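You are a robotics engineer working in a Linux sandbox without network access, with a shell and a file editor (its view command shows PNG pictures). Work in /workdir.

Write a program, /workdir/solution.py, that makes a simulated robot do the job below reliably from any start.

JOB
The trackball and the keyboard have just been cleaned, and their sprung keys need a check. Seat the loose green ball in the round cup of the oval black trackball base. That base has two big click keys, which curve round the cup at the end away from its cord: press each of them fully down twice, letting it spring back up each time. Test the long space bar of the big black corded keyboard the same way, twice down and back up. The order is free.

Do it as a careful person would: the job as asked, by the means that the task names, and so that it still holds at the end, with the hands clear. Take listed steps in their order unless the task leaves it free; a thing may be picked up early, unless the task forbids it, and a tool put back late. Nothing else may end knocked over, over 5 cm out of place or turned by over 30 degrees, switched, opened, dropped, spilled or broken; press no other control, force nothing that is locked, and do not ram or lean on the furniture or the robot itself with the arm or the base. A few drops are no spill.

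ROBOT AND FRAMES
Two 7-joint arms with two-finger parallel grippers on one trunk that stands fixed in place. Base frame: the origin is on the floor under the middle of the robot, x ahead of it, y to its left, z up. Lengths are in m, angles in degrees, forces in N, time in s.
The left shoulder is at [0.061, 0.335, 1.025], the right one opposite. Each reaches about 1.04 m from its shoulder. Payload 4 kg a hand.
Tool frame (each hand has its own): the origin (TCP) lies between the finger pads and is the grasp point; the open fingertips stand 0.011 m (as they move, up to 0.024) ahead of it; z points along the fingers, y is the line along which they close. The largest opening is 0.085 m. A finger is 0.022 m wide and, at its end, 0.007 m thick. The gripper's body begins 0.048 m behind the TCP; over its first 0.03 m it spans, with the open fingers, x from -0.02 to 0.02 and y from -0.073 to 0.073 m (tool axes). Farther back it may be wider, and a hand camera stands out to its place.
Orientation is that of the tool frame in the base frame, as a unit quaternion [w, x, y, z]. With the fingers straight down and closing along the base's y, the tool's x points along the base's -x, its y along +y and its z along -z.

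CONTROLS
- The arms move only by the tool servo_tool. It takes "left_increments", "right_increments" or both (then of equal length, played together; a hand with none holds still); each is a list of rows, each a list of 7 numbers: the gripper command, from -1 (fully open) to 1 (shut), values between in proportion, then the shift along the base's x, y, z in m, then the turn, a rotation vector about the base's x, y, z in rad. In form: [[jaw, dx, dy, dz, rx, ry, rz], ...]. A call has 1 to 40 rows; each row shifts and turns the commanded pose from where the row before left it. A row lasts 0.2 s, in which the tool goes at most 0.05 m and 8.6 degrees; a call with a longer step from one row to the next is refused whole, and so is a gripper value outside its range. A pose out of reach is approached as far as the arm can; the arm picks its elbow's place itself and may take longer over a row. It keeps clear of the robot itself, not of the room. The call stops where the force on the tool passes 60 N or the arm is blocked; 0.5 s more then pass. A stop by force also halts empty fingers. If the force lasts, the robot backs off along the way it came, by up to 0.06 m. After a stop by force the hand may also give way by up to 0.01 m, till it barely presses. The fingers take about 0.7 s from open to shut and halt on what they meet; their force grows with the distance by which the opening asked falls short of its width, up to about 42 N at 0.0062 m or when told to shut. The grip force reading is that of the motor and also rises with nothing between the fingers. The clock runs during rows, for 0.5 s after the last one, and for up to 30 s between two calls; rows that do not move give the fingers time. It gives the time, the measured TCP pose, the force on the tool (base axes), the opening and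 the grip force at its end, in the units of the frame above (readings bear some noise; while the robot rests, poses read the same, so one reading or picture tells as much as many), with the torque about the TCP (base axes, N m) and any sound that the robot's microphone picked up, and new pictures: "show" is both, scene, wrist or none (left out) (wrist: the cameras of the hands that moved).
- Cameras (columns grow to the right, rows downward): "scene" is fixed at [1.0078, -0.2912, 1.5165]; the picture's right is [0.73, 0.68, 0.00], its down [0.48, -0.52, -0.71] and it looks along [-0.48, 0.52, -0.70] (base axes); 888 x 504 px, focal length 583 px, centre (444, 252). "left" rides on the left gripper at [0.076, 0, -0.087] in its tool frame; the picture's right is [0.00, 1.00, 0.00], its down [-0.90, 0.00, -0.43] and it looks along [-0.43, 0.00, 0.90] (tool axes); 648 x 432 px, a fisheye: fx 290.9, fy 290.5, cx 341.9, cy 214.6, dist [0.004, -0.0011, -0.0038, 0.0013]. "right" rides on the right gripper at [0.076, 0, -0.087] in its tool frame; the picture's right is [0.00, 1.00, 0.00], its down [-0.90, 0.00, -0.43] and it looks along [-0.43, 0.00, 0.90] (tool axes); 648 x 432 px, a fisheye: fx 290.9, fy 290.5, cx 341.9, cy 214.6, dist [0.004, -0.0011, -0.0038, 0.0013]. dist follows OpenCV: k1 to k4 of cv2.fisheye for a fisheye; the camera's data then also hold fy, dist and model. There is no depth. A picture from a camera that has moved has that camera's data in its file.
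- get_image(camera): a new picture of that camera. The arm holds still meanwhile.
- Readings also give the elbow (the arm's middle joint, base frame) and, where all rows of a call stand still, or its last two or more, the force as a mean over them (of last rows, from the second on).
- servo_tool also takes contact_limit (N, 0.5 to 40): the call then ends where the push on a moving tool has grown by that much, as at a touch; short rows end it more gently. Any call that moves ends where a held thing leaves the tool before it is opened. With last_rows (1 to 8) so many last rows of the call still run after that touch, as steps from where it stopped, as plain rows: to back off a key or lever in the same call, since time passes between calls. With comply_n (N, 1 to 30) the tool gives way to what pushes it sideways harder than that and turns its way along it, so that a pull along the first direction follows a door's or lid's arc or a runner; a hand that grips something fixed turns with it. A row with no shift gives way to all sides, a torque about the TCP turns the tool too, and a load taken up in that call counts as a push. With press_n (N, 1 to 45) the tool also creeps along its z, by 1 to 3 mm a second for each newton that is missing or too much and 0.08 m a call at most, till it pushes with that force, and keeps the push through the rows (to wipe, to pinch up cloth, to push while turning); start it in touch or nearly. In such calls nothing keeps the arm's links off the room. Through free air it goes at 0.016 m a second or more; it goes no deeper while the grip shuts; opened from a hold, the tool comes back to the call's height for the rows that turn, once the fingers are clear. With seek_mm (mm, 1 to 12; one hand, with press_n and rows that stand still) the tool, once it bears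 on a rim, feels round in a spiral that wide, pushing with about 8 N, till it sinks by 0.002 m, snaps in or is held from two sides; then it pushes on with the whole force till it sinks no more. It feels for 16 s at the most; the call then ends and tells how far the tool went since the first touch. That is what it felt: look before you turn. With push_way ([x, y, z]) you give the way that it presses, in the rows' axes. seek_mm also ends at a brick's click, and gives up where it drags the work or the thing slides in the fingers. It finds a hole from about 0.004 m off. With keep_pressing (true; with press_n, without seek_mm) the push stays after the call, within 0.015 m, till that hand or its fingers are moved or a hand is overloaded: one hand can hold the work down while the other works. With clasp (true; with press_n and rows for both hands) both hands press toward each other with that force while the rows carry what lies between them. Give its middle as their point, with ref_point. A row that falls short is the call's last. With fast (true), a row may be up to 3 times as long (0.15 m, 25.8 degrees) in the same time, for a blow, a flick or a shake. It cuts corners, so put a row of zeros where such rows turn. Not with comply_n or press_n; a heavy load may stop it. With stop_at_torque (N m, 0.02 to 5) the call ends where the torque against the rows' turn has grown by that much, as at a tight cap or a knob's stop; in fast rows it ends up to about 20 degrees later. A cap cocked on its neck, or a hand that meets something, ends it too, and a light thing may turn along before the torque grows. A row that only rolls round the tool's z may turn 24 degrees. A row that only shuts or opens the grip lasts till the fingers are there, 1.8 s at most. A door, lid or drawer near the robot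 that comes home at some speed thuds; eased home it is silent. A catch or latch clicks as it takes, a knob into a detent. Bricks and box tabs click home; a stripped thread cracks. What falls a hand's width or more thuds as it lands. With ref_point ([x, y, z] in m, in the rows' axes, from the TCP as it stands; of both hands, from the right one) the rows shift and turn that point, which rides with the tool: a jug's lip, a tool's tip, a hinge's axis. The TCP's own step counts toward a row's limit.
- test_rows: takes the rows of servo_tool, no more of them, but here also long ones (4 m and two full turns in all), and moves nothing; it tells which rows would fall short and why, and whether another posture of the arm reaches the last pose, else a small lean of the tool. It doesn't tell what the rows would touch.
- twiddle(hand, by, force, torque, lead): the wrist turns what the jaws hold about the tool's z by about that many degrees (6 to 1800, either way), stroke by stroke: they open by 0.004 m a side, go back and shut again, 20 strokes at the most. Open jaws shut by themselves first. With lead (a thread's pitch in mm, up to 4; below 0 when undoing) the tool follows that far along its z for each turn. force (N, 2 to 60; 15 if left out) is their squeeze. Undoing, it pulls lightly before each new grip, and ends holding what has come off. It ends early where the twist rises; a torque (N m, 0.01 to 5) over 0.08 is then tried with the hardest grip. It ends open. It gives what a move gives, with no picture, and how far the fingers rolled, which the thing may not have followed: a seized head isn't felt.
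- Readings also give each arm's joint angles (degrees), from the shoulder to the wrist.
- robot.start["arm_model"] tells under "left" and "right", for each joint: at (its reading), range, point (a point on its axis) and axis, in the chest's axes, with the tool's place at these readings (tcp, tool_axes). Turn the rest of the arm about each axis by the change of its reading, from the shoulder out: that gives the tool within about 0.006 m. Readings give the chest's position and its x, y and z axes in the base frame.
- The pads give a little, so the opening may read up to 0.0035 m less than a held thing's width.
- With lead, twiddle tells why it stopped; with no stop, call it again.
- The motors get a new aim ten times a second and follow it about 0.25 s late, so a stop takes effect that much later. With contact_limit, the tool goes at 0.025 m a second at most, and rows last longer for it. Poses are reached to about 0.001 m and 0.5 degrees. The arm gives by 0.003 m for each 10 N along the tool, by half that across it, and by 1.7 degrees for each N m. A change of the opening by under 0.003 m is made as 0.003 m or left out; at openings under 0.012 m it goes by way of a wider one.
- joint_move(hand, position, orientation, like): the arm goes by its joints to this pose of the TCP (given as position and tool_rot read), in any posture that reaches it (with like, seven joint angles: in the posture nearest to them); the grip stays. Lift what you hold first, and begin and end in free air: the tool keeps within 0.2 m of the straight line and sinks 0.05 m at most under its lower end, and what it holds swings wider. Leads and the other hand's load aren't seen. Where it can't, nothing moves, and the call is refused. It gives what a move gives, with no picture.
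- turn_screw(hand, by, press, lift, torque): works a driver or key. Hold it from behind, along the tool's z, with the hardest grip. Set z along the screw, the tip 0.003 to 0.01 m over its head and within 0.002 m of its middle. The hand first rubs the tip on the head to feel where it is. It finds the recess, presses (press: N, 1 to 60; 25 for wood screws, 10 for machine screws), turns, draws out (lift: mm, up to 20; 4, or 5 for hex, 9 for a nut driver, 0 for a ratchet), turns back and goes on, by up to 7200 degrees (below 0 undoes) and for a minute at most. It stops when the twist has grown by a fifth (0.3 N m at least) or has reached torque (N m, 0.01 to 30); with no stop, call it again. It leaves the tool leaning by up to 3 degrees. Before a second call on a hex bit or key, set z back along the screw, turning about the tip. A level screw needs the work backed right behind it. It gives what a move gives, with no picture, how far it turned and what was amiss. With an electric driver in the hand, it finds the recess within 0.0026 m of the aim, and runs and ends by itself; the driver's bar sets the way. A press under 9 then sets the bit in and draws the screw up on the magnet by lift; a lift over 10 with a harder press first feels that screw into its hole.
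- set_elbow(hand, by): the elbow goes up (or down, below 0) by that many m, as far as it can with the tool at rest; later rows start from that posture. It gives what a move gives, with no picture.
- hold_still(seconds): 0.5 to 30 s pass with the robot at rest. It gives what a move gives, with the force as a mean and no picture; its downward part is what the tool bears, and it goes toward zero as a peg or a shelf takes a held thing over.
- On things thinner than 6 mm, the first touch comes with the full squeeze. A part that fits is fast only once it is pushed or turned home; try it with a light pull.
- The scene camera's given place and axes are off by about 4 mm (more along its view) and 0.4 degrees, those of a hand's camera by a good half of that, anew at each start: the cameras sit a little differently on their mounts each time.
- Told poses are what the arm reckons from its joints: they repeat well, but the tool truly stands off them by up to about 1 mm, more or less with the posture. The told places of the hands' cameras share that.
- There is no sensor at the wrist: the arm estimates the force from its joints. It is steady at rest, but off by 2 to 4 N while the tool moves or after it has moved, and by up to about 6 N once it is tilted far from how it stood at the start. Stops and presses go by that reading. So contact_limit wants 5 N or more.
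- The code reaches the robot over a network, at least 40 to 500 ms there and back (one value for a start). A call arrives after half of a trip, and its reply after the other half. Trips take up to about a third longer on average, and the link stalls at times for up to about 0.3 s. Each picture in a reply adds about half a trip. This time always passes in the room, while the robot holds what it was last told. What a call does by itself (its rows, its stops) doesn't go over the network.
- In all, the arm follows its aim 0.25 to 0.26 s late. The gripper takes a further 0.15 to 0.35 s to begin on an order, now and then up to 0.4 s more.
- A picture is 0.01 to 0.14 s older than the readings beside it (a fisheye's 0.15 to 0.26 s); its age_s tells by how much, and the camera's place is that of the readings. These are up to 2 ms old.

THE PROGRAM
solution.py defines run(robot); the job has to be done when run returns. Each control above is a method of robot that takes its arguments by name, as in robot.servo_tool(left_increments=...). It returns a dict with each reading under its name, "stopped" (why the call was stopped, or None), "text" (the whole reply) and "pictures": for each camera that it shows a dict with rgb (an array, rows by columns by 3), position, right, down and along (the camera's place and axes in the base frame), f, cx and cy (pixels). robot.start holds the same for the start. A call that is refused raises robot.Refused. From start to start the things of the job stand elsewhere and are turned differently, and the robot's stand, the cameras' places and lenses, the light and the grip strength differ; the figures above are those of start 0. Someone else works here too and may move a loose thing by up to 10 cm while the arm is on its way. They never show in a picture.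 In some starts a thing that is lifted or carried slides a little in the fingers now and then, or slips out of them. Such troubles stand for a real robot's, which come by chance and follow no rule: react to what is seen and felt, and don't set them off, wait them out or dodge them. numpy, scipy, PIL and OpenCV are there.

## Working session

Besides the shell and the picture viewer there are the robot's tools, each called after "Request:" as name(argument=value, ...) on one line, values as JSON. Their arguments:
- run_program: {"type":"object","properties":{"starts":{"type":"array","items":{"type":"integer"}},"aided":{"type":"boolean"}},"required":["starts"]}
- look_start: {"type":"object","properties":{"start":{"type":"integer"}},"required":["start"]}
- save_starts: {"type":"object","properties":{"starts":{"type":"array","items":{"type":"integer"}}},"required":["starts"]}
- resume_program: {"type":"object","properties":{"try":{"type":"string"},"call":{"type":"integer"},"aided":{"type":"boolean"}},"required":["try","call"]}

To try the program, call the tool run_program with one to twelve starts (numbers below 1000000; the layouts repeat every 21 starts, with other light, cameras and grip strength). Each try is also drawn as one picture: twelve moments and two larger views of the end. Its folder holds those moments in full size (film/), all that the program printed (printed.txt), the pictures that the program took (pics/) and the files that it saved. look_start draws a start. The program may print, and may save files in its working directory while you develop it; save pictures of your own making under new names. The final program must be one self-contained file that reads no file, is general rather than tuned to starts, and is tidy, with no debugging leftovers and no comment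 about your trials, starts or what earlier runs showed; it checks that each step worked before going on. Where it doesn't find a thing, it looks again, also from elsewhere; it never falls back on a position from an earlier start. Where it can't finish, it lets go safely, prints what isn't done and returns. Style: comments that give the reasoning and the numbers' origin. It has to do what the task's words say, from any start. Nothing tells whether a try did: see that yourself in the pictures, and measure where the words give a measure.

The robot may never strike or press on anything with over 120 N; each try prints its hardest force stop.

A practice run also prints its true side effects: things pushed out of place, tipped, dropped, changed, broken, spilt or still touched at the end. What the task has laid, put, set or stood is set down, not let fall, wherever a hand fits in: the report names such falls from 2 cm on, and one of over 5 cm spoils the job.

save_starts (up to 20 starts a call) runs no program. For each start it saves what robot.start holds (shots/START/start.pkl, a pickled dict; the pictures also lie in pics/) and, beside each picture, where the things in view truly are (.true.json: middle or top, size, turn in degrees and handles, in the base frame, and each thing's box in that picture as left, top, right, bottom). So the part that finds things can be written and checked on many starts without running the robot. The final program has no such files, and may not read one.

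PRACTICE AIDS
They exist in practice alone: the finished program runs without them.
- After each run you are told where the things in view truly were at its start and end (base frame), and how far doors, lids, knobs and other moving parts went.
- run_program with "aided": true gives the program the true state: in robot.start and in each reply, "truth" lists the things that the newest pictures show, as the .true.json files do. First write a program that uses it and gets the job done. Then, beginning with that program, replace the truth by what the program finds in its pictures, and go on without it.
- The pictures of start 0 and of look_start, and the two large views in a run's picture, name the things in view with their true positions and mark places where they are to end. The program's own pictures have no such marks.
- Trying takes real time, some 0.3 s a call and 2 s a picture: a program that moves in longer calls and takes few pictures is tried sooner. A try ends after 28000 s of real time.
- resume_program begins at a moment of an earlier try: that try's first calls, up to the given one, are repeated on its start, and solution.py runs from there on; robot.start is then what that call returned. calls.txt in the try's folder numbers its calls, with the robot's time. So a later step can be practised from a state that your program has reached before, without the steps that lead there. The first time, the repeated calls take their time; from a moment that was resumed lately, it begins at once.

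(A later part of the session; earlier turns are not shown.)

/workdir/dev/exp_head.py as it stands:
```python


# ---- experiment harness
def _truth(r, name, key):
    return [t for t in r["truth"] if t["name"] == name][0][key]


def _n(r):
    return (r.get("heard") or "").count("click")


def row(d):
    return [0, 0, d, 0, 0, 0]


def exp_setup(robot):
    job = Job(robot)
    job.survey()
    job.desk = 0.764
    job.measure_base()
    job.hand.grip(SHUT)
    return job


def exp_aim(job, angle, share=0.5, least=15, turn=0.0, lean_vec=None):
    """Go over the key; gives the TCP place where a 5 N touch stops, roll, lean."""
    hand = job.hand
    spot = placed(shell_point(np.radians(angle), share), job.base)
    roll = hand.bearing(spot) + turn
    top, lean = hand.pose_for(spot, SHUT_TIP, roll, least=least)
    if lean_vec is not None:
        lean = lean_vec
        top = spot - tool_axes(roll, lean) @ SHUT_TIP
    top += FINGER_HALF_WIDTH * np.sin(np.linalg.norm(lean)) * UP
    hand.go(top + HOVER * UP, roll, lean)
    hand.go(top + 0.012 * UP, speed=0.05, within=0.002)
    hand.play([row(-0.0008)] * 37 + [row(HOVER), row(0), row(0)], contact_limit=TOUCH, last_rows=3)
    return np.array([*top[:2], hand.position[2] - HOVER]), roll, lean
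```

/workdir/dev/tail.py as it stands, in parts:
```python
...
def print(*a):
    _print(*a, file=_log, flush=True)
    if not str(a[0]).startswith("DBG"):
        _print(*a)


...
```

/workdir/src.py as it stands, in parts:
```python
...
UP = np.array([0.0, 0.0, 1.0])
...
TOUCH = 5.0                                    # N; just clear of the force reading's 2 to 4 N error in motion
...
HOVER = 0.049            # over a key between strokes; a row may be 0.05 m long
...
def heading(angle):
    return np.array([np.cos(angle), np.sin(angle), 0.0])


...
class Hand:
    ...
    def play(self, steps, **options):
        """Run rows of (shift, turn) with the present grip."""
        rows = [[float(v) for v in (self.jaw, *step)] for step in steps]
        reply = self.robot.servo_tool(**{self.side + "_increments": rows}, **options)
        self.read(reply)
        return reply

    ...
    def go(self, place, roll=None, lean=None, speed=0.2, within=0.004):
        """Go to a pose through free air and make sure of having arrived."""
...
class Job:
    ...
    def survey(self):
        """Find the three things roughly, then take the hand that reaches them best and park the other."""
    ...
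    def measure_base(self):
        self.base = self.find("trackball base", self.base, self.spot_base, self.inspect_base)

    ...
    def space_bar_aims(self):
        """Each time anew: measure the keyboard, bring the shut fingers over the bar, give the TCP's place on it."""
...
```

```bash
cd /workdir; cat > dev/ex2.py <<'EOF'
import sys,glob,collections
tot=collections.defaultdict(list)
for d in sorted(glob.glob(f'/workdir/runs/{sys.argv[1]}_start*')):
    s=int(d.split('start')[-1]); lay='90' if s%21 in (6,8,12,16,18) else '45'
    cur=collections.defaultdict(list)
    for l in open(d+'/log.txt'):
        if l.startswith('DBG EXP'):
            w=l.split()[2:]; cur[tuple(w[:-1])].append(w[-1])
    for k,v in cur.items(): tot[(lay,)+k].append(('' if len(v[0].rstrip('?'))==1 else ',').join(v))
for k in sorted(tot): print(*k,' | ',*tot[k])
EOF
python3 dev/ex2.py 027
```

```text
45 -1 0.35 c  |  10,10 10,10 10,10 10,10
45 -1 0.35 p  |  11211 11111 11111 11111
45 -1 0.35 q  |  11111 11111 11111 11211
45 -1 0.5 c  |  10,10 10,10 10,10 10,11
45 -1 0.5 p  |  11111 12111 11111 11111
45 -1 0.5 q  |  11111 11112? 11111 11121
45 -1 0.65 c  |  10,11 20,10 12,10 10,10
45 -1 0.65 p  |  11311 22113 11111 11111
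45 -1 0.65 q  |  11111 11121 11111 11211
45 -1 0.8 c  |  10,10 10,10 10,10 14,10
45 -1 0.8 p  |  11111 11121 21111 11121
45 -1 0.8 q  |  12212 11121 11111 21111
45 1 0.35 c  |  11,11 11,21 11,11 21,11
45 1 0.35 p  |  12111 11112 11121 21111
45 1 0.35 q  |  21121 21122 11112 31112
45 1 0.5 c  |  21,21 11,11 11,11 10,30
45 1 0.5 p  |  12124 21111 11112 11111
45 1 0.5 q  |  11323 11111 12212 14111
45 1 0.65 c  |  10,12 21,11 11,21 10,10
45 1 0.65 p  |  11111 11111 11131 11111
45 1 0.65 q  |  11111 11111 11121 11111
45 1 0.8 c  |  10,11 10,10 11,10 10,10
45 1 0.8 p  |  11111 11211 11111 11111
45 1 0.8 q  |  13111 11111 11111 11111
90 -1 0.35 c  |  10,10 10,10 10,10 10,10
90 -1 0.35 p  |  11111 11111 11111 11111
90 -1 0.35 q  |  11111 11111 11111 11111
90 -1 0.5 c  |  11,10 10,10 10,10 10,11
90 -1 0.5 p  |  11111 11111 11111 11111
90 -1 0.5 q  |  11111 11111 11111 11111
90 -1 0.65 c  |  10,10 10,10 12,10 10,10
90 -1 0.65 p  |  11111 11111 21111 11111
90 -1 0.65 q  |  11111 11111 11111 11111
90 -1 0.8 c  |  11,13 10,10 12,10 10,20
90 -1 0.8 p  |  11111 11211 11111 11111
90 -1 0.8 q  |  11111 11111 11111 11111
90 1 0.35 c  |  10,20 11,12 10,10 10,10
90 1 0.35 p  |  11111 11111 11111 11111
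90 1 0.35 q  |  11111 11211 21122 12111
90 1 0.5 c  |  10,20 11,10 10,11 10,20
90 1 0.5 p  |  11111 21111 11111 11111
90 1 0.5 q  |  21112 11111 12112 11221
90 1 0.65 c  |  10,10 23,20 11,20 12,10
90 1 0.65 p  |  11111 21111 11111 11111
90 1 0.65 q  |  11112 21211 11111 12111
90 1 0.8 c  |  10,11 11,11 10,10 10,10
90 1 0.8 p  |  11111 11111 11111 11111
90 1 0.8 q  |  11111 11121 11111 11111
```

```bash
cd /workdir; cat > dev/exp7.py <<'EOF'


def run(robot):
    job = Job(robot)
    job.survey()
    hand = job.hand
    top = next(job.space_bar_aims())
    hand.go(top + 0.008 * UP, speed=0.05, within=0.002)

    def now(r):
        return round(1000 * _truth(r, "space key", "now"), 2)

    def to(goal, step):
        out = []
        r = hand.play([row(0)])
        for _ in range(40):
            if (now(r) >= goal) if step < 0 else (now(r) <= goal):
                break
            r = hand.play([row(step)])
            out.append("%s%s" % (now(r), "*" * _n(r)))
        print("DBG EXP", goal, *out)
    to(0.1, -0.001)
    to(3.99, -0.0003)
    for goal in (3.2, 2.6, 2.0, 1.4, 0.8):
        to(goal, 0.0004)
        to(3.99, -0.0005)
    hand.go(top + HOVER * UP)
EOF
cat src.py dev/exp_head.py dev/exp7.py dev/tail.py > solution.py
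```

```text
(no output)
```

Request:
run_program(starts=[5], aided=true)

```text
start 5: the program ran to its end; ended at 119 s after 107 calls; force stops 0; side effects: none; picture: runs/028_start5/film.png
truly, at the start (base frame, m): trackball ball middle [0.484, 0.282, 0.791], turned -170.0 degrees; trackball cup top [0.888, 0.137, 0.775], turned -45.0 degrees; right click key middle [0.877, 0.091, 0.783], slid to -0.0 (shut 0.0, open 0.001); left click key middle [0.841, 0.138, 0.783], slid to -0.0 (shut 0.0, open 0.001); space key middle [0.487, 0.395, 0.788], slid to -0.0 (shut 0.0, open 0.004); second alt key middle [0.536, 0.343, 0.788], slid to -0.0 (shut 0.0, open 0.004); letter m key middle [0.525, 0.382, 0.789], slid to -0.0 (shut 0.0, open 0.004); letter n key middle [0.512, 0.396, 0.789], slid to -0.0 (shut 0.0, open 0.004); comma key middle [0.538, 0.368, 0.789], slid to -0.0 (shut 0.0, open 0.004); function key middle [0.552, 0.326, 0.788], slid to -0.0 (shut 0.0, open 0.004); letter b key middle [0.499, 0.41, 0.789], slid to -0.0 (shut 0.0, open 0.004); dot key middle [0.552, 0.355, 0.789], slid to -0.0 (shut 0.0, open 0.004); letter v key middle [0.486, 0.424, 0.789], slid to -0.0 (shut 0.0, open 0.004); slash key middle [0.565, 0.341, 0.789], slid to -0.0 (shut 0.0, open 0.004); letter j key middle [0.533, 0.402, 0.79], slid to -0.0 (shut 0.0, open 0.004); letter k key middle [0.546, 0.389, 0.79], slid to -0.0 (shut 0.0, open 0.004)
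truly, at the end (base frame, m): trackball ball middle [0.484, 0.282, 0.791], turned -170.0 degrees; trackball cup top [0.888, 0.137, 0.775], turned -45.0 degrees; right click key middle [0.877, 0.091, 0.783], slid to -0.0 (shut 0.0, open 0.001); left click key middle [0.841, 0.138, 0.783], slid to -0.0 (shut 0.0, open 0.001); space key middle [0.487, 0.395, 0.788], slid to -0.0 (shut 0.0, open 0.004); letter b key middle [0.499, 0.41, 0.789], slid to -0.0 (shut 0.0, open 0.004); letter n key middle [0.512, 0.396, 0.789], slid to -0.0 (shut 0.0, open 0.004); letter v key middle [0.486, 0.424, 0.789], slid to -0.0 (shut 0.0, open 0.004); letter h key middle [0.519, 0.416, 0.79], slid to -0.0 (shut 0.0, open 0.004); letter g key middle [0.506, 0.43, 0.79], slid to -0.0 (shut 0.0, open 0.004); letter m key middle [0.525, 0.382, 0.789], slid to -0.0 (shut 0.0, open 0.004); letter j key middle [0.533, 0.402, 0.79], slid to -0.0 (shut 0.0, open 0.004); letter c key middle [0.473, 0.438, 0.789], slid to -0.0 (shut 0.0, open 0.004); letter f key middle [0.493, 0.444, 0.79], slid to -0.0 (shut 0.0, open 0.004); letter y key middle [0.53, 0.433, 0.791], slid to -0.0 (shut 0.0, open 0.004); comma key middle [0.538, 0.368, 0.789], slid to -0.0 (shut 0.0, open 0.004)
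truly, parts that move: right click key slides from 0 (shut) to 1 (open) mm: -0 at the start, -0 to -0 on the way, -0 at the end; left click key slides from 0 (shut) to 1 (open) mm: -0 at the start, -0 to -0 on the way, -0 at the end; space key slides from 0 (shut) to 4 (open) mm: -0 at the start, -0 to 4 on the way, -0 at the end; second alt key slides from 0 (shut) to 4 (open) mm: -0 at the start, -0 to -0 on the way, -0 at the end; letter m key slides from 0 (shut) to 4 (open) mm: -0 at the start, -0 to -0 on the way, -0 at the end; letter n key slides from 0 (shut) to 4 (open) mm: -0 at the start, -0 to -0 on the way, -0 at the end; comma key slides from 0 (shut) to 4 (open) mm: -0 at the start, -0 to -0 on the way, -0 at the end; function key slides from 0 (shut) to 4 (open) mm: -0 at the start, -0 to -0 on the way, -0 at the end
```

```bash
cd /workdir; grep EXP runs/028_start5/log.txt
```

```text
DBG EXP 0.1 -0.0 -0.0 -0.0 -0.0 -0.0 -0.0 -0.0 -0.0 -0.0 -0.0 0.8
DBG EXP 3.99 1.6 1.6 1.6 2.4 2.4* 2.4 3.2 3.2 3.2 4.0
DBG EXP 3.2 4.0 2.8
DBG EXP 3.99 3.6 3.6 4.0
DBG EXP 2.6 4.0 4.0 3.9 2.7 2.7 2.7 1.6
DBG EXP 3.99 2.4 2.4* 3.2 4.0
DBG EXP 2.0 4.0 2.9 2.8 2.8 1.7
DBG EXP 3.99 2.4* 2.5 3.3 3.3 4.0
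DBG EXP 1.4 4.0 4.0 2.9 2.9 2.9 1.7 1.7 1.7 0.6
DBG EXP 3.99 1.4 1.5 2.3 2.3 3.1* 4.0
DBG EXP 0.8 3.9 2.7 2.8 2.7 1.5 1.6 1.6 0.5
DBG EXP 3.99 1.3 1.3 2.3 2.2 3.0* 3.0 3.8 4.0
```

```bash
cd /workdir; cat > dev/exp8.py <<'EOF'


def run(robot):
    job = exp_setup(robot)
    hand = job.hand
    rng = np.random.default_rng(int(abs(hand.position[0]) * 1e4))
    for rep in range(2):
        for side, share in ((1, 0.5), (1, 0.75), (-1, 0.35), (-1, 0.65)):
            job.measure_base()
            low, roll, lean = exp_aim(job, side * 140, share)
            out = heading(job.base[3] + side * np.radians(140))
            for tilt in (0, 12, 25) * 8:
                way = UP * np.cos(np.radians(tilt)) + out * np.sin(np.radians(tilt))
                hand.go(low + (0.005 + rng.uniform(0, 0.0016)) * way, roll, lean, speed=0.12, within=0.002)
                r = hand.play([[*(-0.0008 * way), 0, 0, 0]] * 25 + [row(HOVER), row(0), row(0)], contact_limit=TOUCH, last_rows=3)
                print("DBG EXP", side, share, tilt, "%d%s" % (_n(r), "" if "a touch" in r["text"] else "?"))
EOF
cat src.py dev/exp_head.py dev/exp8.py dev/tail.py > solution.py
```

```text
(no output)
```

Request:
run_program(starts=[35,5,10,19], aided=true)

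```text
start 35: the program ran to its end; ended at 1145 s after 443 calls; force stops 0; side effects: none; picture: runs/029_start35/film.png
truly, at the start (base frame, m): trackball ball middle [0.382, 0.447, 0.791], turned -129.0 degrees; trackball cup top [0.923, 0.172, 0.775], turned -45.0 degrees; right click key middle [0.913, 0.127, 0.783], slid to -0.0 (shut 0.0, open 0.001); left click key middle [0.877, 0.173, 0.783], slid to -0.0 (shut 0.0, open 0.001); space key middle [0.522, 0.43, 0.788], slid to -0.0 (shut 0.0, open 0.004); alt key middle [0.473, 0.482, 0.788], slid to -0.0 (shut 0.0, open 0.004); letter c key middle [0.508, 0.473, 0.789], slid to -0.0 (shut 0.0, open 0.004); letter v key middle [0.521, 0.459, 0.789], slid to -0.0 (shut 0.0, open 0.004); letter x key middle [0.495, 0.487, 0.789], slid to -0.0 (shut 0.0, open 0.004); letter b key middle [0.535, 0.445, 0.789], slid to -0.0 (shut 0.0, open 0.004); letter z key middle [0.482, 0.5, 0.789], slid to -0.0 (shut 0.0, open 0.004); letter f key middle [0.529, 0.479, 0.79], slid to -0.0 (shut 0.0, open 0.004); system key middle [0.457, 0.499, 0.788], slid to -0.0 (shut 0.0, open 0.004); letter d key middle [0.516, 0.493, 0.79], slid to -0.0 (shut 0.0, open 0.004); letter n key middle [0.548, 0.431, 0.789], slid to -0.0 (shut 0.0, open 0.004); letter g key middle [0.542, 0.465, 0.79], slid to -0.0 (shut 0.0, open 0.004)
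truly, at the end (base frame, m): trackball ball middle [0.383, 0.447, 0.791], turned -129.0 degrees; trackball cup top [0.93, 0.174, 0.775], turned -44.0 degrees; right click key middle [0.921, 0.129, 0.783], slid to -0.0 (shut 0.0, open 0.001); left click key middle [0.884, 0.174, 0.783], slid to -0.0 (shut 0.0, open 0.001); space key middle [0.523, 0.43, 0.788], slid to -0.0 (shut 0.0, open 0.004); trackball base middle [0.941, 0.182, 0.78], turned -51.0 degrees; row seven pad one middle [0.992, 0.075, 0.778], slid to -0.0 (shut 0.0, open 0.002); wrist rest middle [0.814, 0.083, 0.769], turned -52.0 degrees; row six pad one middle [1.015, 0.092, 0.778], slid to -0.0 (shut 0.0, open 0.002); row seven pad two middle [1.006, 0.056, 0.778], slid to -0.0 (shut 0.0, open 0.002); row six pad two middle [1.029, 0.072, 0.778], slid to -0.0 (shut 0.0, open 0.002); row five pad one middle [1.038, 0.108, 0.778], slid to -0.0 (shut 0.0, open 0.002); row seven pad three middle [1.021, 0.036, 0.778], slid to -0.0 (shut 0.0, open 0.002); row five pad two middle [1.052, 0.089, 0.778], slid to -0.0 (shut 0.0, open 0.002); row six pad three middle [1.043, 0.052, 0.778], slid to -0.0 (shut 0.0, open 0.002); row four pad one middle [1.061, 0.125, 0.778], slid to -0.0 (shut 0.0, open 0.002)
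truly, parts that move: right click key slides from 0 (shut) to 1 (open) mm: -0 at the start, -0 to -0 on the way, -0 at the end; left click key slides from 0 (shut) to 1 (open) mm: -0 at the start, -0 to -0 on the way, -0 at the end; space key slides from 0 (shut) to 4 (open) mm: -0 at the start, -0 to -0 on the way, -0 at the end; alt key slides from 0 (shut) to 4 (open) mm: -0 at the start, -0 to -0 on the way, -0 at the end; letter c key slides from 0 (shut) to 4 (open) mm: -0 at the start, -0 to -0 on the way, -0 at the end; letter v key slides from 0 (shut) to 4 (open) mm: -0 at the start, -0 to -0 on the way, -0 at the end; letter x key slides from 0 (shut) to 4 (open) mm: -0 at the start, -0 to -0 on the way, -0 at the end; letter b key slides from 0 (shut) to 4 (open) mm: -0 at the start, -0 to -0 on the way, -0 at the end

start 5: the program ran to its end; ended at 1182 s after 445 calls; force stops 0; side effects: none; picture: runs/029_start5/film.png
truly, at the start (base frame, m): trackball ball middle [0.484, 0.282, 0.791], turned -170.0 degrees; trackball cup top [0.888, 0.137, 0.775], turned -45.0 degrees; right click key middle [0.877, 0.091, 0.783], slid to -0.0 (shut 0.0, open 0.001); left click key middle [0.841, 0.138, 0.783], slid to -0.0 (shut 0.0, open 0.001); space key middle [0.487, 0.395, 0.788], slid to -0.0 (shut 0.0, open 0.004); second alt key middle [0.536, 0.343, 0.788], slid to -0.0 (shut 0.0, open 0.004); letter m key middle [0.525, 0.382, 0.789], slid to -0.0 (shut 0.0, open 0.004); letter n key middle [0.512, 0.396, 0.789], slid to -0.0 (shut 0.0, open 0.004); comma key middle [0.538, 0.368, 0.789], slid to -0.0 (shut 0.0, open 0.004); function key middle [0.552, 0.326, 0.788], slid to -0.0 (shut 0.0, open 0.004); letter b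 key middle [0.499, 0.41, 0.789], slid to -0.0 (shut 0.0, open 0.004); dot key middle [0.552, 0.355, 0.789], slid to -0.0 (shut 0.0, open 0.004); letter v key middle [0.486, 0.424, 0.789], slid to -0.0 (shut 0.0, open 0.004); slash key middle [0.565, 0.341, 0.789], slid to -0.0 (shut 0.0, open 0.004); letter j key middle [0.533, 0.402, 0.79], slid to -0.0 (shut 0.0, open 0.004); letter k key middle [0.546, 0.389, 0.79], slid to -0.0 (shut 0.0, open 0.004)
truly, at the end (base frame, m): trackball cup top [0.894, 0.139, 0.775], turned -44.0 degrees; right click key middle [0.885, 0.093, 0.783], slid to -0.0 (shut 0.0, open 0.001); left click key middle [0.848, 0.139, 0.783], slid to -0.0 (shut 0.0, open 0.001); space key middle [0.488, 0.395, 0.788], slid to -0.0 (shut 0.0, open 0.004); trackball base middle [0.904, 0.147, 0.78], turned -51.0 degrees; row seven pad one middle [0.957, 0.04, 0.778], slid to -0.0 (shut 0.0, open 0.002); wrist rest middle [0.779, 0.048, 0.769], turned -52.0 degrees; row six pad one middle [0.98, 0.057, 0.778], slid to -0.0 (shut 0.0, open 0.002); row seven pad two middle [0.971, 0.021, 0.778], slid to -0.0 (shut 0.0, open 0.002); row six pad two middle [0.994, 0.037, 0.778], slid to -0.0 (shut 0.0, open 0.002); row five pad one middle [1.003, 0.073, 0.778], slid to -0.0 (shut 0.0, open 0.002); row seven pad three middle [0.985, 0.001, 0.778], slid to -0.0 (shut 0.0, open 0.002); row five pad two middle [1.017, 0.054, 0.778], slid to -0.0 (shut 0.0, open 0.002); row six pad three middle [1.008, 0.018, 0.778], slid to -0.0 (shut 0.0, open 0.002); row four pad one middle [1.026, 0.09, 0.778], slid to -0.0 (shut 0.0, open 0.002); row seven pad four middle [0.999, -0.019, 0.778], slid to -0.0 (shut 0.0, open 0.002)
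truly, parts that move: right click key slides from 0 (shut) to 1 (open) mm: -0 at the start, -0 to -0 on the way, -0 at the end; left click key slides from 0 (shut) to 1 (open) mm: -0 at the start, -0 to -0 on the way, -0 at the end; space key slides from 0 (shut) to 4 (open) mm: -0 at the start, -0 to -0 on the way, -0 at the end; second alt key slides from 0 (shut) to 4 (open) mm: -0 at the start, -0 to -0 on the way, -0 at the end; letter m key slides from 0 (shut) to 4 (open) mm: -0 at the start, -0 to -0 on the way, -0 at the end; letter n key slides from 0 (shut) to 4 (open) mm: -0 at the start, -0 to -0 on the way, -0 at the end; comma key slides from 0 (shut) to 4 (open) mm: -0 at the start, -0 to -0 on the way, -0 at the end; function key slides from 0 (shut) to 4 (open) mm: -0 at the start, -0 to -0 on the way, -0 at the end

start 10: the program ran to its end; ended at 1141 s after 443 calls; force stops 0; side effects: none; picture: runs/029_start10/film.png
truly, at the start (base frame, m): trackball ball middle [0.493, 0.264, 0.791], turned -65.0 degrees; trackball cup top [0.888, 0.137, 0.775], turned -45.0 degrees; right click key middle [0.877, 0.091, 0.783], slid to -0.0 (shut 0.0, open 0.001); left click key middle [0.841, 0.138, 0.783], slid to -0.0 (shut 0.0, open 0.001); space key middle [0.487, 0.395, 0.788], slid to -0.0 (shut 0.0, open 0.004); letter v key middle [0.486, 0.424, 0.789], slid to -0.0 (shut 0.0, open 0.004); letter c key middle [0.473, 0.438, 0.789], slid to -0.0 (shut 0.0, open 0.004); letter f key middle [0.493, 0.444, 0.79], slid to -0.0 (shut 0.0, open 0.004); letter g key middle [0.506, 0.43, 0.79], slid to -0.0 (shut 0.0, open 0.004); letter b key middle [0.499, 0.41, 0.789], slid to -0.0 (shut 0.0, open 0.004); letter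 d key middle [0.48, 0.458, 0.79], slid to -0.0 (shut 0.0, open 0.004); letter x key middle [0.46, 0.451, 0.789], slid to -0.0 (shut 0.0, open 0.004); letter r key middle [0.504, 0.46, 0.791], slid to -0.0 (shut 0.0, open 0.004); letter t key middle [0.517, 0.447, 0.791], slid to -0.0 (shut 0.0, open 0.004); letter h key middle [0.519, 0.416, 0.79], slid to -0.0 (shut 0.0, open 0.004); letter s key middle [0.467, 0.471, 0.79], slid to -0.0 (shut 0.0, open 0.004)
truly, at the end (base frame, m): trackball ball middle [0.494, 0.264, 0.791], turned -65.0 degrees; trackball cup top [0.894, 0.139, 0.775], turned -44.0 degrees; right click key middle [0.884, 0.094, 0.783], slid to -0.0 (shut 0.0, open 0.001); left click key middle [0.848, 0.139, 0.783], slid to -0.0 (shut 0.0, open 0.001); trackball base middle [0.904, 0.147, 0.78], turned -51.0 degrees; row seven pad one middle [0.957, 0.04, 0.778], slid to -0.0 (shut 0.0, open 0.002); wrist rest middle [0.779, 0.048, 0.769], turned -52.0 degrees; row six pad one middle [0.98, 0.057, 0.778], slid to -0.0 (shut 0.0, open 0.002); row seven pad two middle [0.971, 0.021, 0.778], slid to -0.0 (shut 0.0, open 0.002); row six pad two middle [0.994, 0.037, 0.778], slid to -0.0 (shut 0.0, open 0.002); row five pad one middle [1.003, 0.073, 0.778], slid to -0.0 (shut 0.0, open 0.002); row seven pad three middle [0.985, 0.001, 0.778], slid to -0.0 (shut 0.0, open 0.002); row five pad two middle [1.017, 0.054, 0.778], slid to -0.0 (shut 0.0, open 0.002); row six pad three middle [1.008, 0.018, 0.778], slid to -0.0 (shut 0.0, open 0.002); row four pad one middle [1.026, 0.09, 0.778], slid to -0.0 (shut 0.0, open 0.002); row seven pad four middle [0.999, -0.019, 0.778], slid to -0.0 (shut 0.0, open 0.002)
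truly, parts that move: right click key slides from 0 (shut) to 1 (open) mm: -0 at the start, -0 to -0 on the way, -0 at the end; left click key slides from 0 (shut) to 1 (open) mm: -0 at the start, -0 to -0 on the way, -0 at the end; space key slides from 0 (shut) to 4 (open) mm: -0 at the start, -0 to -0 on the way, -0 at the end; letter v key slides from 0 (shut) to 4 (open) mm: -0 at the start, -0 to -0 on the way, -0 at the end; letter c key slides from 0 (shut) to 4 (open) mm: -0 at the start, -0 to -0 on the way, -0 at the end; letter f key slides from 0 (shut) to 4 (open) mm: -0 at the start, -0 to -0 on the way, -0 at the end; letter g key slides from 0 (shut) to 4 (open) mm: -0 at the start, -0 to -0 on the way, -0 at the end; letter b key slides from 0 (shut) to 4 (open) mm: -0 at the start, -0 to -0 on the way, -0 at the end

start 19: the program ran to its end; ended at 1279 s after 447 calls; force stops 0; side effects: none; picture: runs/029_start19/film.png
truly, at the start (base frame, m): trackball ball middle [0.376, 0.48, 0.791], turned -175.0 degrees; trackball cup top [0.923, 0.101, 0.775], turned -45.0 degrees; right click key middle [0.913, 0.056, 0.783], slid to -0.0 (shut 0.0, open 0.001); left click key middle [0.877, 0.102, 0.783], slid to -0.0 (shut 0.0, open 0.001); space key middle [0.522, 0.36, 0.788], slid to -0.0 (shut 0.0, open 0.004); letter x key middle [0.495, 0.416, 0.789], slid to -0.0 (shut 0.0, open 0.004); alt key middle [0.473, 0.412, 0.788], slid to -0.0 (shut 0.0, open 0.004); letter c key middle [0.508, 0.402, 0.789], slid to -0.0 (shut 0.0, open 0.004); letter z key middle [0.482, 0.43, 0.789], slid to -0.0 (shut 0.0, open 0.004); letter d key middle [0.515, 0.422, 0.79], slid to -0.0 (shut 0.0, open 0.004); letter s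 key middle [0.502, 0.436, 0.79], slid to -0.0 (shut 0.0, open 0.004); system key middle [0.457, 0.429, 0.788], slid to -0.0 (shut 0.0, open 0.004); letter v key middle [0.521, 0.388, 0.789], slid to -0.0 (shut 0.0, open 0.004); letter f key middle [0.529, 0.408, 0.79], slid to -0.0 (shut 0.0, open 0.004); letter a key middle [0.489, 0.45, 0.79], slid to -0.0 (shut 0.0, open 0.004); letter e key middle [0.526, 0.439, 0.791], slid to -0.0 (shut 0.0, open 0.004)
truly, at the end (base frame, m): trackball ball middle [0.377, 0.479, 0.791], turned -175.0 degrees; trackball cup top [0.929, 0.104, 0.775], turned -44.0 degrees; right click key middle [0.92, 0.059, 0.783], slid to -0.0 (shut 0.0, open 0.001); left click key middle [0.883, 0.104, 0.783], slid to -0.0 (shut 0.0, open 0.001); space key middle [0.523, 0.36, 0.788], slid to -0.0 (shut 0.0, open 0.004); trackball base middle [0.939, 0.112, 0.78], turned -51.0 degrees; row seven pad one middle [0.992, 0.005, 0.778], slid to -0.0 (shut 0.0, open 0.002); wrist rest middle [0.814, 0.013, 0.769], turned -52.0 degrees; row six pad one middle [1.015, 0.022, 0.778], slid to -0.0 (shut 0.0, open 0.002); row seven pad two middle [1.006, -0.015, 0.778], slid to -0.0 (shut 0.0, open 0.002); row six pad two middle [1.029, 0.002, 0.778], slid to -0.0 (shut 0.0, open 0.002); row five pad one middle [1.038, 0.038, 0.778], slid to -0.0 (shut 0.0, open 0.002); row seven pad three middle [1.021, -0.034, 0.778], slid to -0.0 (shut 0.0, open 0.002); row five pad two middle [1.052, 0.018, 0.778], slid to -0.0 (shut 0.0, open 0.002); row six pad three middle [1.044, -0.018, 0.778], slid to -0.0 (shut 0.0, open 0.002); row four pad one middle [1.061, 0.055, 0.778], slid to -0.0 (shut 0.0, open 0.002)
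truly, parts that move: right click key slides from 0 (shut) to 1 (open) mm: -0 at the start, -0 to -0 on the way, -0 at the end; left click key slides from 0 (shut) to 1 (open) mm: -0 at the start, -0 to -0 on the way, -0 at the end; space key slides from 0 (shut) to 4 (open) mm: -0 at the start, -0 to -0 on the way, -0 at the end; letter x key slides from 0 (shut) to 4 (open) mm: -0 at the start, -0 to -0 on the way, -0 at the end; alt key slides from 0 (shut) to 4 (open) mm: -0 at the start, -0 to -0 on the way, -0 at the end; letter c key slides from 0 (shut) to 4 (open) mm: -0 at the start, -0 to -0 on the way, -0 at the end; letter z key slides from 0 (shut) to 4 (open) mm: -0 at the start, -0 to -0 on the way, -0 at the end; letter d key slides from 0 (shut) to 4 (open) mm: -0 at the start, -0 to -0 on the way, -0 at the end
```

```bash
cd /workdir; python3 dev/ex2.py 029
```

```text
45 -1 0.35 0  |  1111111111121221 1111131111111111 1111111111111111 1311211111111111
45 -1 0.35 12  |  1112222311131111 1111121111222111 1121111111211311 1121311211111111
45 -1 0.35 25  |  3212113222231111 2113314121111321 1111211211111431 1111111111111113
45 -1 0.65 0  |  1111111111113121 1221111111121111 1111111111112121 1112111111111111
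45 -1 0.65 12  |  2111211111111111 1111131111111111 1111111111311111 1111111211211111
45 -1 0.65 25  |  2112212111221112 1321212111121111 1211111121111331 1111111111111111
45 1 0.5 0  |  1111122211111112 1312111121111111 1211211111221112 1111111112121222
45 1 0.5 12  |  2241211422414124 1114222112111111 1112111111412311 2141141412344222
45 1 0.5 25  |  1214111441111123 1311111411212121 1111441121241212 2122422312421242
45 1 0.75 0  |  1111111111111111 1111113111111111 1111111111111111 1111111211111111
45 1 0.75 12  |  1311111111121111 1211121111211111 4111311121112121 4111211211111211
45 1 0.75 25  |  2111111111112113 1141311214112121 2123411214212212 1232111111411122
```

```bash
cd /workdir; cat > dev/exp9.py <<'EOF'


def run(robot):
    job = exp_setup(robot)
    hand = job.hand
    rng = np.random.default_rng(int(abs(hand.position[0]) * 1e4))
    for rep in range(2):
        for angle, share, least, turn in ((220, .25, 15, 0), (220, .4, 50, 0), (205, .45, 15, 0), (205, .75, 15, 0), (250, .4, 15, 0),
                                          (220, .45, 15, 45), (220, .45, 15, -45), (220, .45, 15, 90)):
            job.measure_base()
            low, roll, lean = exp_aim(job, angle, share, least, np.radians(turn))
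            for _ in range(12):
                hand.go(low + (0.005 + rng.uniform(0, 0.0016)) * UP, roll, lean, speed=0.12, within=0.002)
                r = hand.play([row(-0.0008)] * 25 + [row(HOVER), row(0), row(0)], contact_limit=TOUCH, last_rows=3)
                print("DBG EXP", angle, share, least, turn, "%d%s" % (_n(r), "" if "a touch" in r["text"] else "?"))
EOF
cat src.py dev/exp_head.py dev/exp9.py dev/tail.py > solution.py
```

```text
(no output)
```

Request:
run_program(starts=[35,5,10,19], aided=true)

```text
start 35: the program ran to its end; ended at 1297 s after 497 calls; force stops 0; side effects: none; picture: runs/030_start35/film.png
truly, at the start (base frame, m): trackball ball middle [0.382, 0.447, 0.791], turned -129.0 degrees; trackball cup top [0.923, 0.172, 0.775], turned -45.0 degrees; right click key middle [0.913, 0.127, 0.783], slid to -0.0 (shut 0.0, open 0.001); left click key middle [0.877, 0.173, 0.783], slid to -0.0 (shut 0.0, open 0.001); space key middle [0.522, 0.43, 0.788], slid to -0.0 (shut 0.0, open 0.004); alt key middle [0.473, 0.482, 0.788], slid to -0.0 (shut 0.0, open 0.004); letter c key middle [0.508, 0.473, 0.789], slid to -0.0 (shut 0.0, open 0.004); letter v key middle [0.521, 0.459, 0.789], slid to -0.0 (shut 0.0, open 0.004); letter x key middle [0.495, 0.487, 0.789], slid to -0.0 (shut 0.0, open 0.004); letter b key middle [0.535, 0.445, 0.789], slid to -0.0 (shut 0.0, open 0.004); letter z key middle [0.482, 0.5, 0.789], slid to -0.0 (shut 0.0, open 0.004); letter f key middle [0.529, 0.479, 0.79], slid to -0.0 (shut 0.0, open 0.004); system key middle [0.457, 0.499, 0.788], slid to -0.0 (shut 0.0, open 0.004); letter d key middle [0.516, 0.493, 0.79], slid to -0.0 (shut 0.0, open 0.004); letter n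 key middle [0.548, 0.431, 0.789], slid to -0.0 (shut 0.0, open 0.004); letter g key middle [0.542, 0.465, 0.79], slid to -0.0 (shut 0.0, open 0.004)
truly, at the end (base frame, m): trackball ball middle [0.383, 0.446, 0.791], turned -129.0 degrees; trackball cup top [0.927, 0.174, 0.775], turned -44.0 degrees; right click key middle [0.917, 0.129, 0.783], slid to -0.0 (shut 0.0, open 0.001); left click key middle [0.88, 0.175, 0.783], slid to -0.0 (shut 0.0, open 0.001); space key middle [0.523, 0.43, 0.788], slid to -0.0 (shut 0.0, open 0.004); trackball base middle [0.937, 0.182, 0.78], turned -51.0 degrees; row seven pad one middle [0.992, 0.075, 0.778], slid to -0.0 (shut 0.0, open 0.002); wrist rest middle [0.814, 0.083, 0.769], turned -52.0 degrees; row six pad one middle [1.015, 0.092, 0.778], slid to -0.0 (shut 0.0, open 0.002); row seven pad two middle [1.006, 0.056, 0.778], slid to -0.0 (shut 0.0, open 0.002); row five pad one middle [1.038, 0.108, 0.778], slid to -0.0 (shut 0.0, open 0.002); row six pad two middle [1.029, 0.072, 0.778], slid to -0.0 (shut 0.0, open 0.002); row seven pad three middle [1.021, 0.036, 0.778], slid to -0.0 (shut 0.0, open 0.002); row five pad two middle [1.052, 0.089, 0.778], slid to -0.0 (shut 0.0, open 0.002); row four pad one middle [1.061, 0.125, 0.778], slid to -0.0 (shut 0.0, open 0.002); row six pad three middle [1.043, 0.052, 0.778], slid to -0.0 (shut 0.0, open 0.002)
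truly, parts that move: right click key slides from 0 (shut) to 1 (open) mm: -0 at the start, -0 to -0 on the way, -0 at the end; left click key slides from 0 (shut) to 1 (open) mm: -0 at the start, -0 to -0 on the way, -0 at the end; space key slides from 0 (shut) to 4 (open) mm: -0 at the start, -0 to -0 on the way, -0 at the end; alt key slides from 0 (shut) to 4 (open) mm: -0 at the start, -0 to -0 on the way, -0 at the end; letter c key slides from 0 (shut) to 4 (open) mm: -0 at the start, -0 to -0 on the way, -0 at the end; letter v key slides from 0 (shut) to 4 (open) mm: -0 at the start, -0 to -0 on the way, -0 at the end; letter x key slides from 0 (shut) to 4 (open) mm: -0 at the start, -0 to -0 on the way, -0 at the end; letter b key slides from 0 (shut) to 4 (open) mm: -0 at the start, -0 to -0 on the way, -0 at the end

start 5: the program ran to its end; ended at 1346 s after 493 calls; force stops 0; side effects: none; picture: runs/030_start5/film.png
truly, at the start (base frame, m): trackball ball middle [0.484, 0.282, 0.791], turned -170.0 degrees; trackball cup top [0.888, 0.137, 0.775], turned -45.0 degrees; right click key middle [0.877, 0.091, 0.783], slid to -0.0 (shut 0.0, open 0.001); left click key middle [0.841, 0.138, 0.783], slid to -0.0 (shut 0.0, open 0.001); space key middle [0.487, 0.395, 0.788], slid to -0.0 (shut 0.0, open 0.004); second alt key middle [0.536, 0.343, 0.788], slid to -0.0 (shut 0.0, open 0.004); letter m key middle [0.525, 0.382, 0.789], slid to -0.0 (shut 0.0, open 0.004); letter n key middle [0.512, 0.396, 0.789], slid to -0.0 (shut 0.0, open 0.004); comma key middle [0.538, 0.368, 0.789], slid to -0.0 (shut 0.0, open 0.004); function key middle [0.552, 0.326, 0.788], slid to -0.0 (shut 0.0, open 0.004); letter b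 key middle [0.499, 0.41, 0.789], slid to -0.0 (shut 0.0, open 0.004); dot key middle [0.552, 0.355, 0.789], slid to -0.0 (shut 0.0, open 0.004); letter v key middle [0.486, 0.424, 0.789], slid to -0.0 (shut 0.0, open 0.004); slash key middle [0.565, 0.341, 0.789], slid to -0.0 (shut 0.0, open 0.004); letter j key middle [0.533, 0.402, 0.79], slid to -0.0 (shut 0.0, open 0.004); letter k key middle [0.546, 0.389, 0.79], slid to -0.0 (shut 0.0, open 0.004)
truly, at the end (base frame, m): trackball cup top [0.891, 0.139, 0.775], turned -44.0 degrees; right click key middle [0.881, 0.094, 0.783], slid to -0.0 (shut 0.0, open 0.001); left click key middle [0.845, 0.139, 0.783], slid to -0.0 (shut 0.0, open 0.001); space key middle [0.487, 0.395, 0.788], slid to -0.0 (shut 0.0, open 0.004); trackball base middle [0.901, 0.147, 0.78], turned -51.0 degrees; row seven pad one middle [0.957, 0.04, 0.778], slid to -0.0 (shut 0.0, open 0.002); wrist rest middle [0.778, 0.047, 0.769], turned -52.0 degrees; row six pad one middle [0.98, 0.057, 0.778], slid to -0.0 (shut 0.0, open 0.002); row seven pad two middle [0.971, 0.021, 0.778], slid to -0.0 (shut 0.0, open 0.002); row five pad one middle [1.003, 0.073, 0.778], slid to -0.0 (shut 0.0, open 0.002); row six pad two middle [0.994, 0.037, 0.778], slid to -0.0 (shut 0.0, open 0.002); row seven pad three middle [0.985, 0.001, 0.778], slid to -0.0 (shut 0.0, open 0.002); row five pad two middle [1.017, 0.054, 0.778], slid to -0.0 (shut 0.0, open 0.002); row four pad one middle [1.026, 0.09, 0.778], slid to -0.0 (shut 0.0, open 0.002); row six pad three middle [1.008, 0.018, 0.778], slid to -0.0 (shut 0.0, open 0.002); row seven pad four middle [0.999, -0.019, 0.778], slid to -0.0 (shut 0.0, open 0.002)
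truly, parts that move: right click key slides from 0 (shut) to 1 (open) mm: -0 at the start, -0 to -0 on the way, -0 at the end; left click key slides from 0 (shut) to 1 (open) mm: -0 at the start, -0 to -0 on the way, -0 at the end; space key slides from 0 (shut) to 4 (open) mm: -0 at the start, -0 to -0 on the way, -0 at the end; second alt key slides from 0 (shut) to 4 (open) mm: -0 at the start, -0 to -0 on the way, -0 at the end; letter m key slides from 0 (shut) to 4 (open) mm: -0 at the start, -0 to -0 on the way, -0 at the end; letter n key slides from 0 (shut) to 4 (open) mm: -0 at the start, -0 to -0 on the way, -0 at the end; comma key slides from 0 (shut) to 4 (open) mm: -0 at the start, -0 to -0 on the way, -0 at the end; function key slides from 0 (shut) to 4 (open) mm: -0 at the start, -0 to -0 on the way, -0 at the end

start 10: the program ran to its end; ended at 1289 s after 496 calls; force stops 0; side effects: none; picture: runs/030_start10/film.png
truly, at the start (base frame, m): trackball ball middle [0.493, 0.264, 0.791], turned -65.0 degrees; trackball cup top [0.888, 0.137, 0.775], turned -45.0 degrees; right click key middle [0.877, 0.091, 0.783], slid to -0.0 (shut 0.0, open 0.001); left click key middle [0.841, 0.138, 0.783], slid to -0.0 (shut 0.0, open 0.001); space key middle [0.487, 0.395, 0.788], slid to -0.0 (shut 0.0, open 0.004); letter v key middle [0.486, 0.424, 0.789], slid to -0.0 (shut 0.0, open 0.004); letter c key middle [0.473, 0.438, 0.789], slid to -0.0 (shut 0.0, open 0.004); letter f key middle [0.493, 0.444, 0.79], slid to -0.0 (shut 0.0, open 0.004); letter g key middle [0.506, 0.43, 0.79], slid to -0.0 (shut 0.0, open 0.004); letter b key middle [0.499, 0.41, 0.789], slid to -0.0 (shut 0.0, open 0.004); letter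 d key middle [0.48, 0.458, 0.79], slid to -0.0 (shut 0.0, open 0.004); letter x key middle [0.46, 0.451, 0.789], slid to -0.0 (shut 0.0, open 0.004); letter r key middle [0.504, 0.46, 0.791], slid to -0.0 (shut 0.0, open 0.004); letter t key middle [0.517, 0.447, 0.791], slid to -0.0 (shut 0.0, open 0.004); letter h key middle [0.519, 0.416, 0.79], slid to -0.0 (shut 0.0, open 0.004); letter s key middle [0.467, 0.471, 0.79], slid to -0.0 (shut 0.0, open 0.004)
truly, at the end (base frame, m): trackball ball middle [0.494, 0.264, 0.791], turned -65.0 degrees; trackball cup top [0.891, 0.139, 0.775], turned -44.0 degrees; right click key middle [0.881, 0.094, 0.783], slid to -0.0 (shut 0.0, open 0.001); left click key middle [0.845, 0.14, 0.783], slid to -0.0 (shut 0.0, open 0.001); space key middle [0.488, 0.395, 0.788], slid to -0.0 (shut 0.0, open 0.004); trackball base middle [0.901, 0.147, 0.78], turned -51.0 degrees; row seven pad one middle [0.957, 0.04, 0.778], slid to -0.0 (shut 0.0, open 0.002); wrist rest middle [0.778, 0.048, 0.769], turned -52.0 degrees; row six pad one middle [0.98, 0.057, 0.778], slid to -0.0 (shut 0.0, open 0.002); row seven pad two middle [0.971, 0.021, 0.778], slid to -0.0 (shut 0.0, open 0.002); row five pad one middle [1.003, 0.073, 0.778], slid to -0.0 (shut 0.0, open 0.002); row six pad two middle [0.994, 0.037, 0.778], slid to -0.0 (shut 0.0, open 0.002); row seven pad three middle [0.985, 0.001, 0.778], slid to -0.0 (shut 0.0, open 0.002); row five pad two middle [1.017, 0.054, 0.778], slid to -0.0 (shut 0.0, open 0.002); row four pad one middle [1.026, 0.09, 0.778], slid to -0.0 (shut 0.0, open 0.002); row six pad three middle [1.008, 0.018, 0.778], slid to -0.0 (shut 0.0, open 0.002)
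truly, parts that move: right click key slides from 0 (shut) to 1 (open) mm: -0 at the start, -0 to -0 on the way, -0 at the end; left click key slides from 0 (shut) to 1 (open) mm: -0 at the start, -0 to -0 on the way, -0 at the end; space key slides from 0 (shut) to 4 (open) mm: -0 at the start, -0 to -0 on the way, -0 at the end; letter v key slides from 0 (shut) to 4 (open) mm: -0 at the start, -0 to -0 on the way, -0 at the end; letter c key slides from 0 (shut) to 4 (open) mm: -0 at the start, -0 to -0 on the way, -0 at the end; letter f key slides from 0 (shut) to 4 (open) mm: -0 at the start, -0 to -0 on the way, -0 at the end; letter g key slides from 0 (shut) to 4 (open) mm: -0 at the start, -0 to -0 on the way, -0 at the end; letter b key slides from 0 (shut) to 4 (open) mm: -0 at the start, -0 to -0 on the way, -0 at the end

start 19: the program ran to its end; ended at 1442 s after 505 calls; force stops 0; side effects: none; picture: runs/030_start19/film.png
truly, at the start (base frame, m): trackball ball middle [0.376, 0.48, 0.791], turned -175.0 degrees; trackball cup top [0.923, 0.101, 0.775], turned -45.0 degrees; right click key middle [0.913, 0.056, 0.783], slid to -0.0 (shut 0.0, open 0.001); left click key middle [0.877, 0.102, 0.783], slid to -0.0 (shut 0.0, open 0.001); space key middle [0.522, 0.36, 0.788], slid to -0.0 (shut 0.0, open 0.004); letter x key middle [0.495, 0.416, 0.789], slid to -0.0 (shut 0.0, open 0.004); alt key middle [0.473, 0.412, 0.788], slid to -0.0 (shut 0.0, open 0.004); letter c key middle [0.508, 0.402, 0.789], slid to -0.0 (shut 0.0, open 0.004); letter z key middle [0.482, 0.43, 0.789], slid to -0.0 (shut 0.0, open 0.004); letter d key middle [0.515, 0.422, 0.79], slid to -0.0 (shut 0.0, open 0.004); letter s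 key middle [0.502, 0.436, 0.79], slid to -0.0 (shut 0.0, open 0.004); system key middle [0.457, 0.429, 0.788], slid to -0.0 (shut 0.0, open 0.004); letter v key middle [0.521, 0.388, 0.789], slid to -0.0 (shut 0.0, open 0.004); letter f key middle [0.529, 0.408, 0.79], slid to -0.0 (shut 0.0, open 0.004); letter a key middle [0.489, 0.45, 0.79], slid to -0.0 (shut 0.0, open 0.004); letter e key middle [0.526, 0.439, 0.791], slid to -0.0 (shut 0.0, open 0.004)
truly, at the end (base frame, m): trackball ball middle [0.377, 0.479, 0.791], turned -175.0 degrees; trackball cup top [0.927, 0.104, 0.775], turned -44.0 degrees; right click key middle [0.917, 0.059, 0.783], slid to -0.0 (shut 0.0, open 0.001); left click key middle [0.88, 0.104, 0.783], slid to -0.0 (shut 0.0, open 0.001); space key middle [0.523, 0.359, 0.788], slid to -0.0 (shut 0.0, open 0.004); trackball base middle [0.937, 0.112, 0.78], turned -51.0 degrees; row seven pad one middle [0.992, 0.005, 0.778], slid to -0.0 (shut 0.0, open 0.002); wrist rest middle [0.814, 0.012, 0.769], turned -52.0 degrees; row six pad one middle [1.015, 0.022, 0.778], slid to -0.0 (shut 0.0, open 0.002); row seven pad two middle [1.006, -0.015, 0.778], slid to -0.0 (shut 0.0, open 0.002); row five pad one middle [1.038, 0.038, 0.778], slid to -0.0 (shut 0.0, open 0.002); row six pad two middle [1.029, 0.002, 0.778], slid to -0.0 (shut 0.0, open 0.002); row seven pad three middle [1.021, -0.034, 0.778], slid to -0.0 (shut 0.0, open 0.002); row five pad two middle [1.052, 0.018, 0.778], slid to -0.0 (shut 0.0, open 0.002); row four pad one middle [1.061, 0.055, 0.778], slid to -0.0 (shut 0.0, open 0.002); row six pad three middle [1.044, -0.018, 0.778], slid to -0.0 (shut 0.0, open 0.002)
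truly, parts that move: right click key slides from 0 (shut) to 1 (open) mm: -0 at the start, -0 to 1.2 on the way, -0 at the end; left click key slides from 0 (shut) to 1 (open) mm: -0 at the start, -0 to -0 on the way, -0 at the end; space key slides from 0 (shut) to 4 (open) mm: -0 at the start, -0 to -0 on the way, -0 at the end; letter x key slides from 0 (shut) to 4 (open) mm: -0 at the start, -0 to -0 on the way, -0 at the end; alt key slides from 0 (shut) to 4 (open) mm: -0 at the start, -0 to -0 on the way, -0 at the end; letter c key slides from 0 (shut) to 4 (open) mm: -0 at the start, -0 to -0 on the way, -0 at the end; letter z key slides from 0 (shut) to 4 (open) mm: -0 at the start, -0 to -0 on the way, -0 at the end; letter d key slides from 0 (shut) to 4 (open) mm: -0 at the start, -0 to -0 on the way, -0 at the end
```

```bash
cd /workdir; python3 dev/ex2.py 030
```

```text
45 205 0.45 15 0  |  111111121112111111111111 111111131111111111111111 111111111111111111111111 111111111111111111111111
45 205 0.75 15 0  |  111111111111111121111121 221121212211111222122211 211111112111111112111111 111121111111111111113111
45 220 0.25 15 0  |  111121111221111111111111 111113112111211111111111 111111111111111111121111 111121111111111111312111
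45 220 0.4 50 0  |  111111111211111111111111 111111111111111111111111 111111111111111121111111 111111111121111111111111
45 220 0.45 15 -45  |  111111111111111111111111 111111211111212111111111 111111111111111111111111 111111111112112111111111
45 220 0.45 15 45  |  111111111111111111111111 121111112112111111212121 111112111121121211112111 111111111112111111111111
45 220 0.45 15 90  |  111111111111111111111111 111111111111111111111111 121111111111111111111111 111111111111111111111111
45 250 0.4 15 0  |  112111212111121112221111 111111111111221111111211 112231111111111211131212 111211111121121211111111
```

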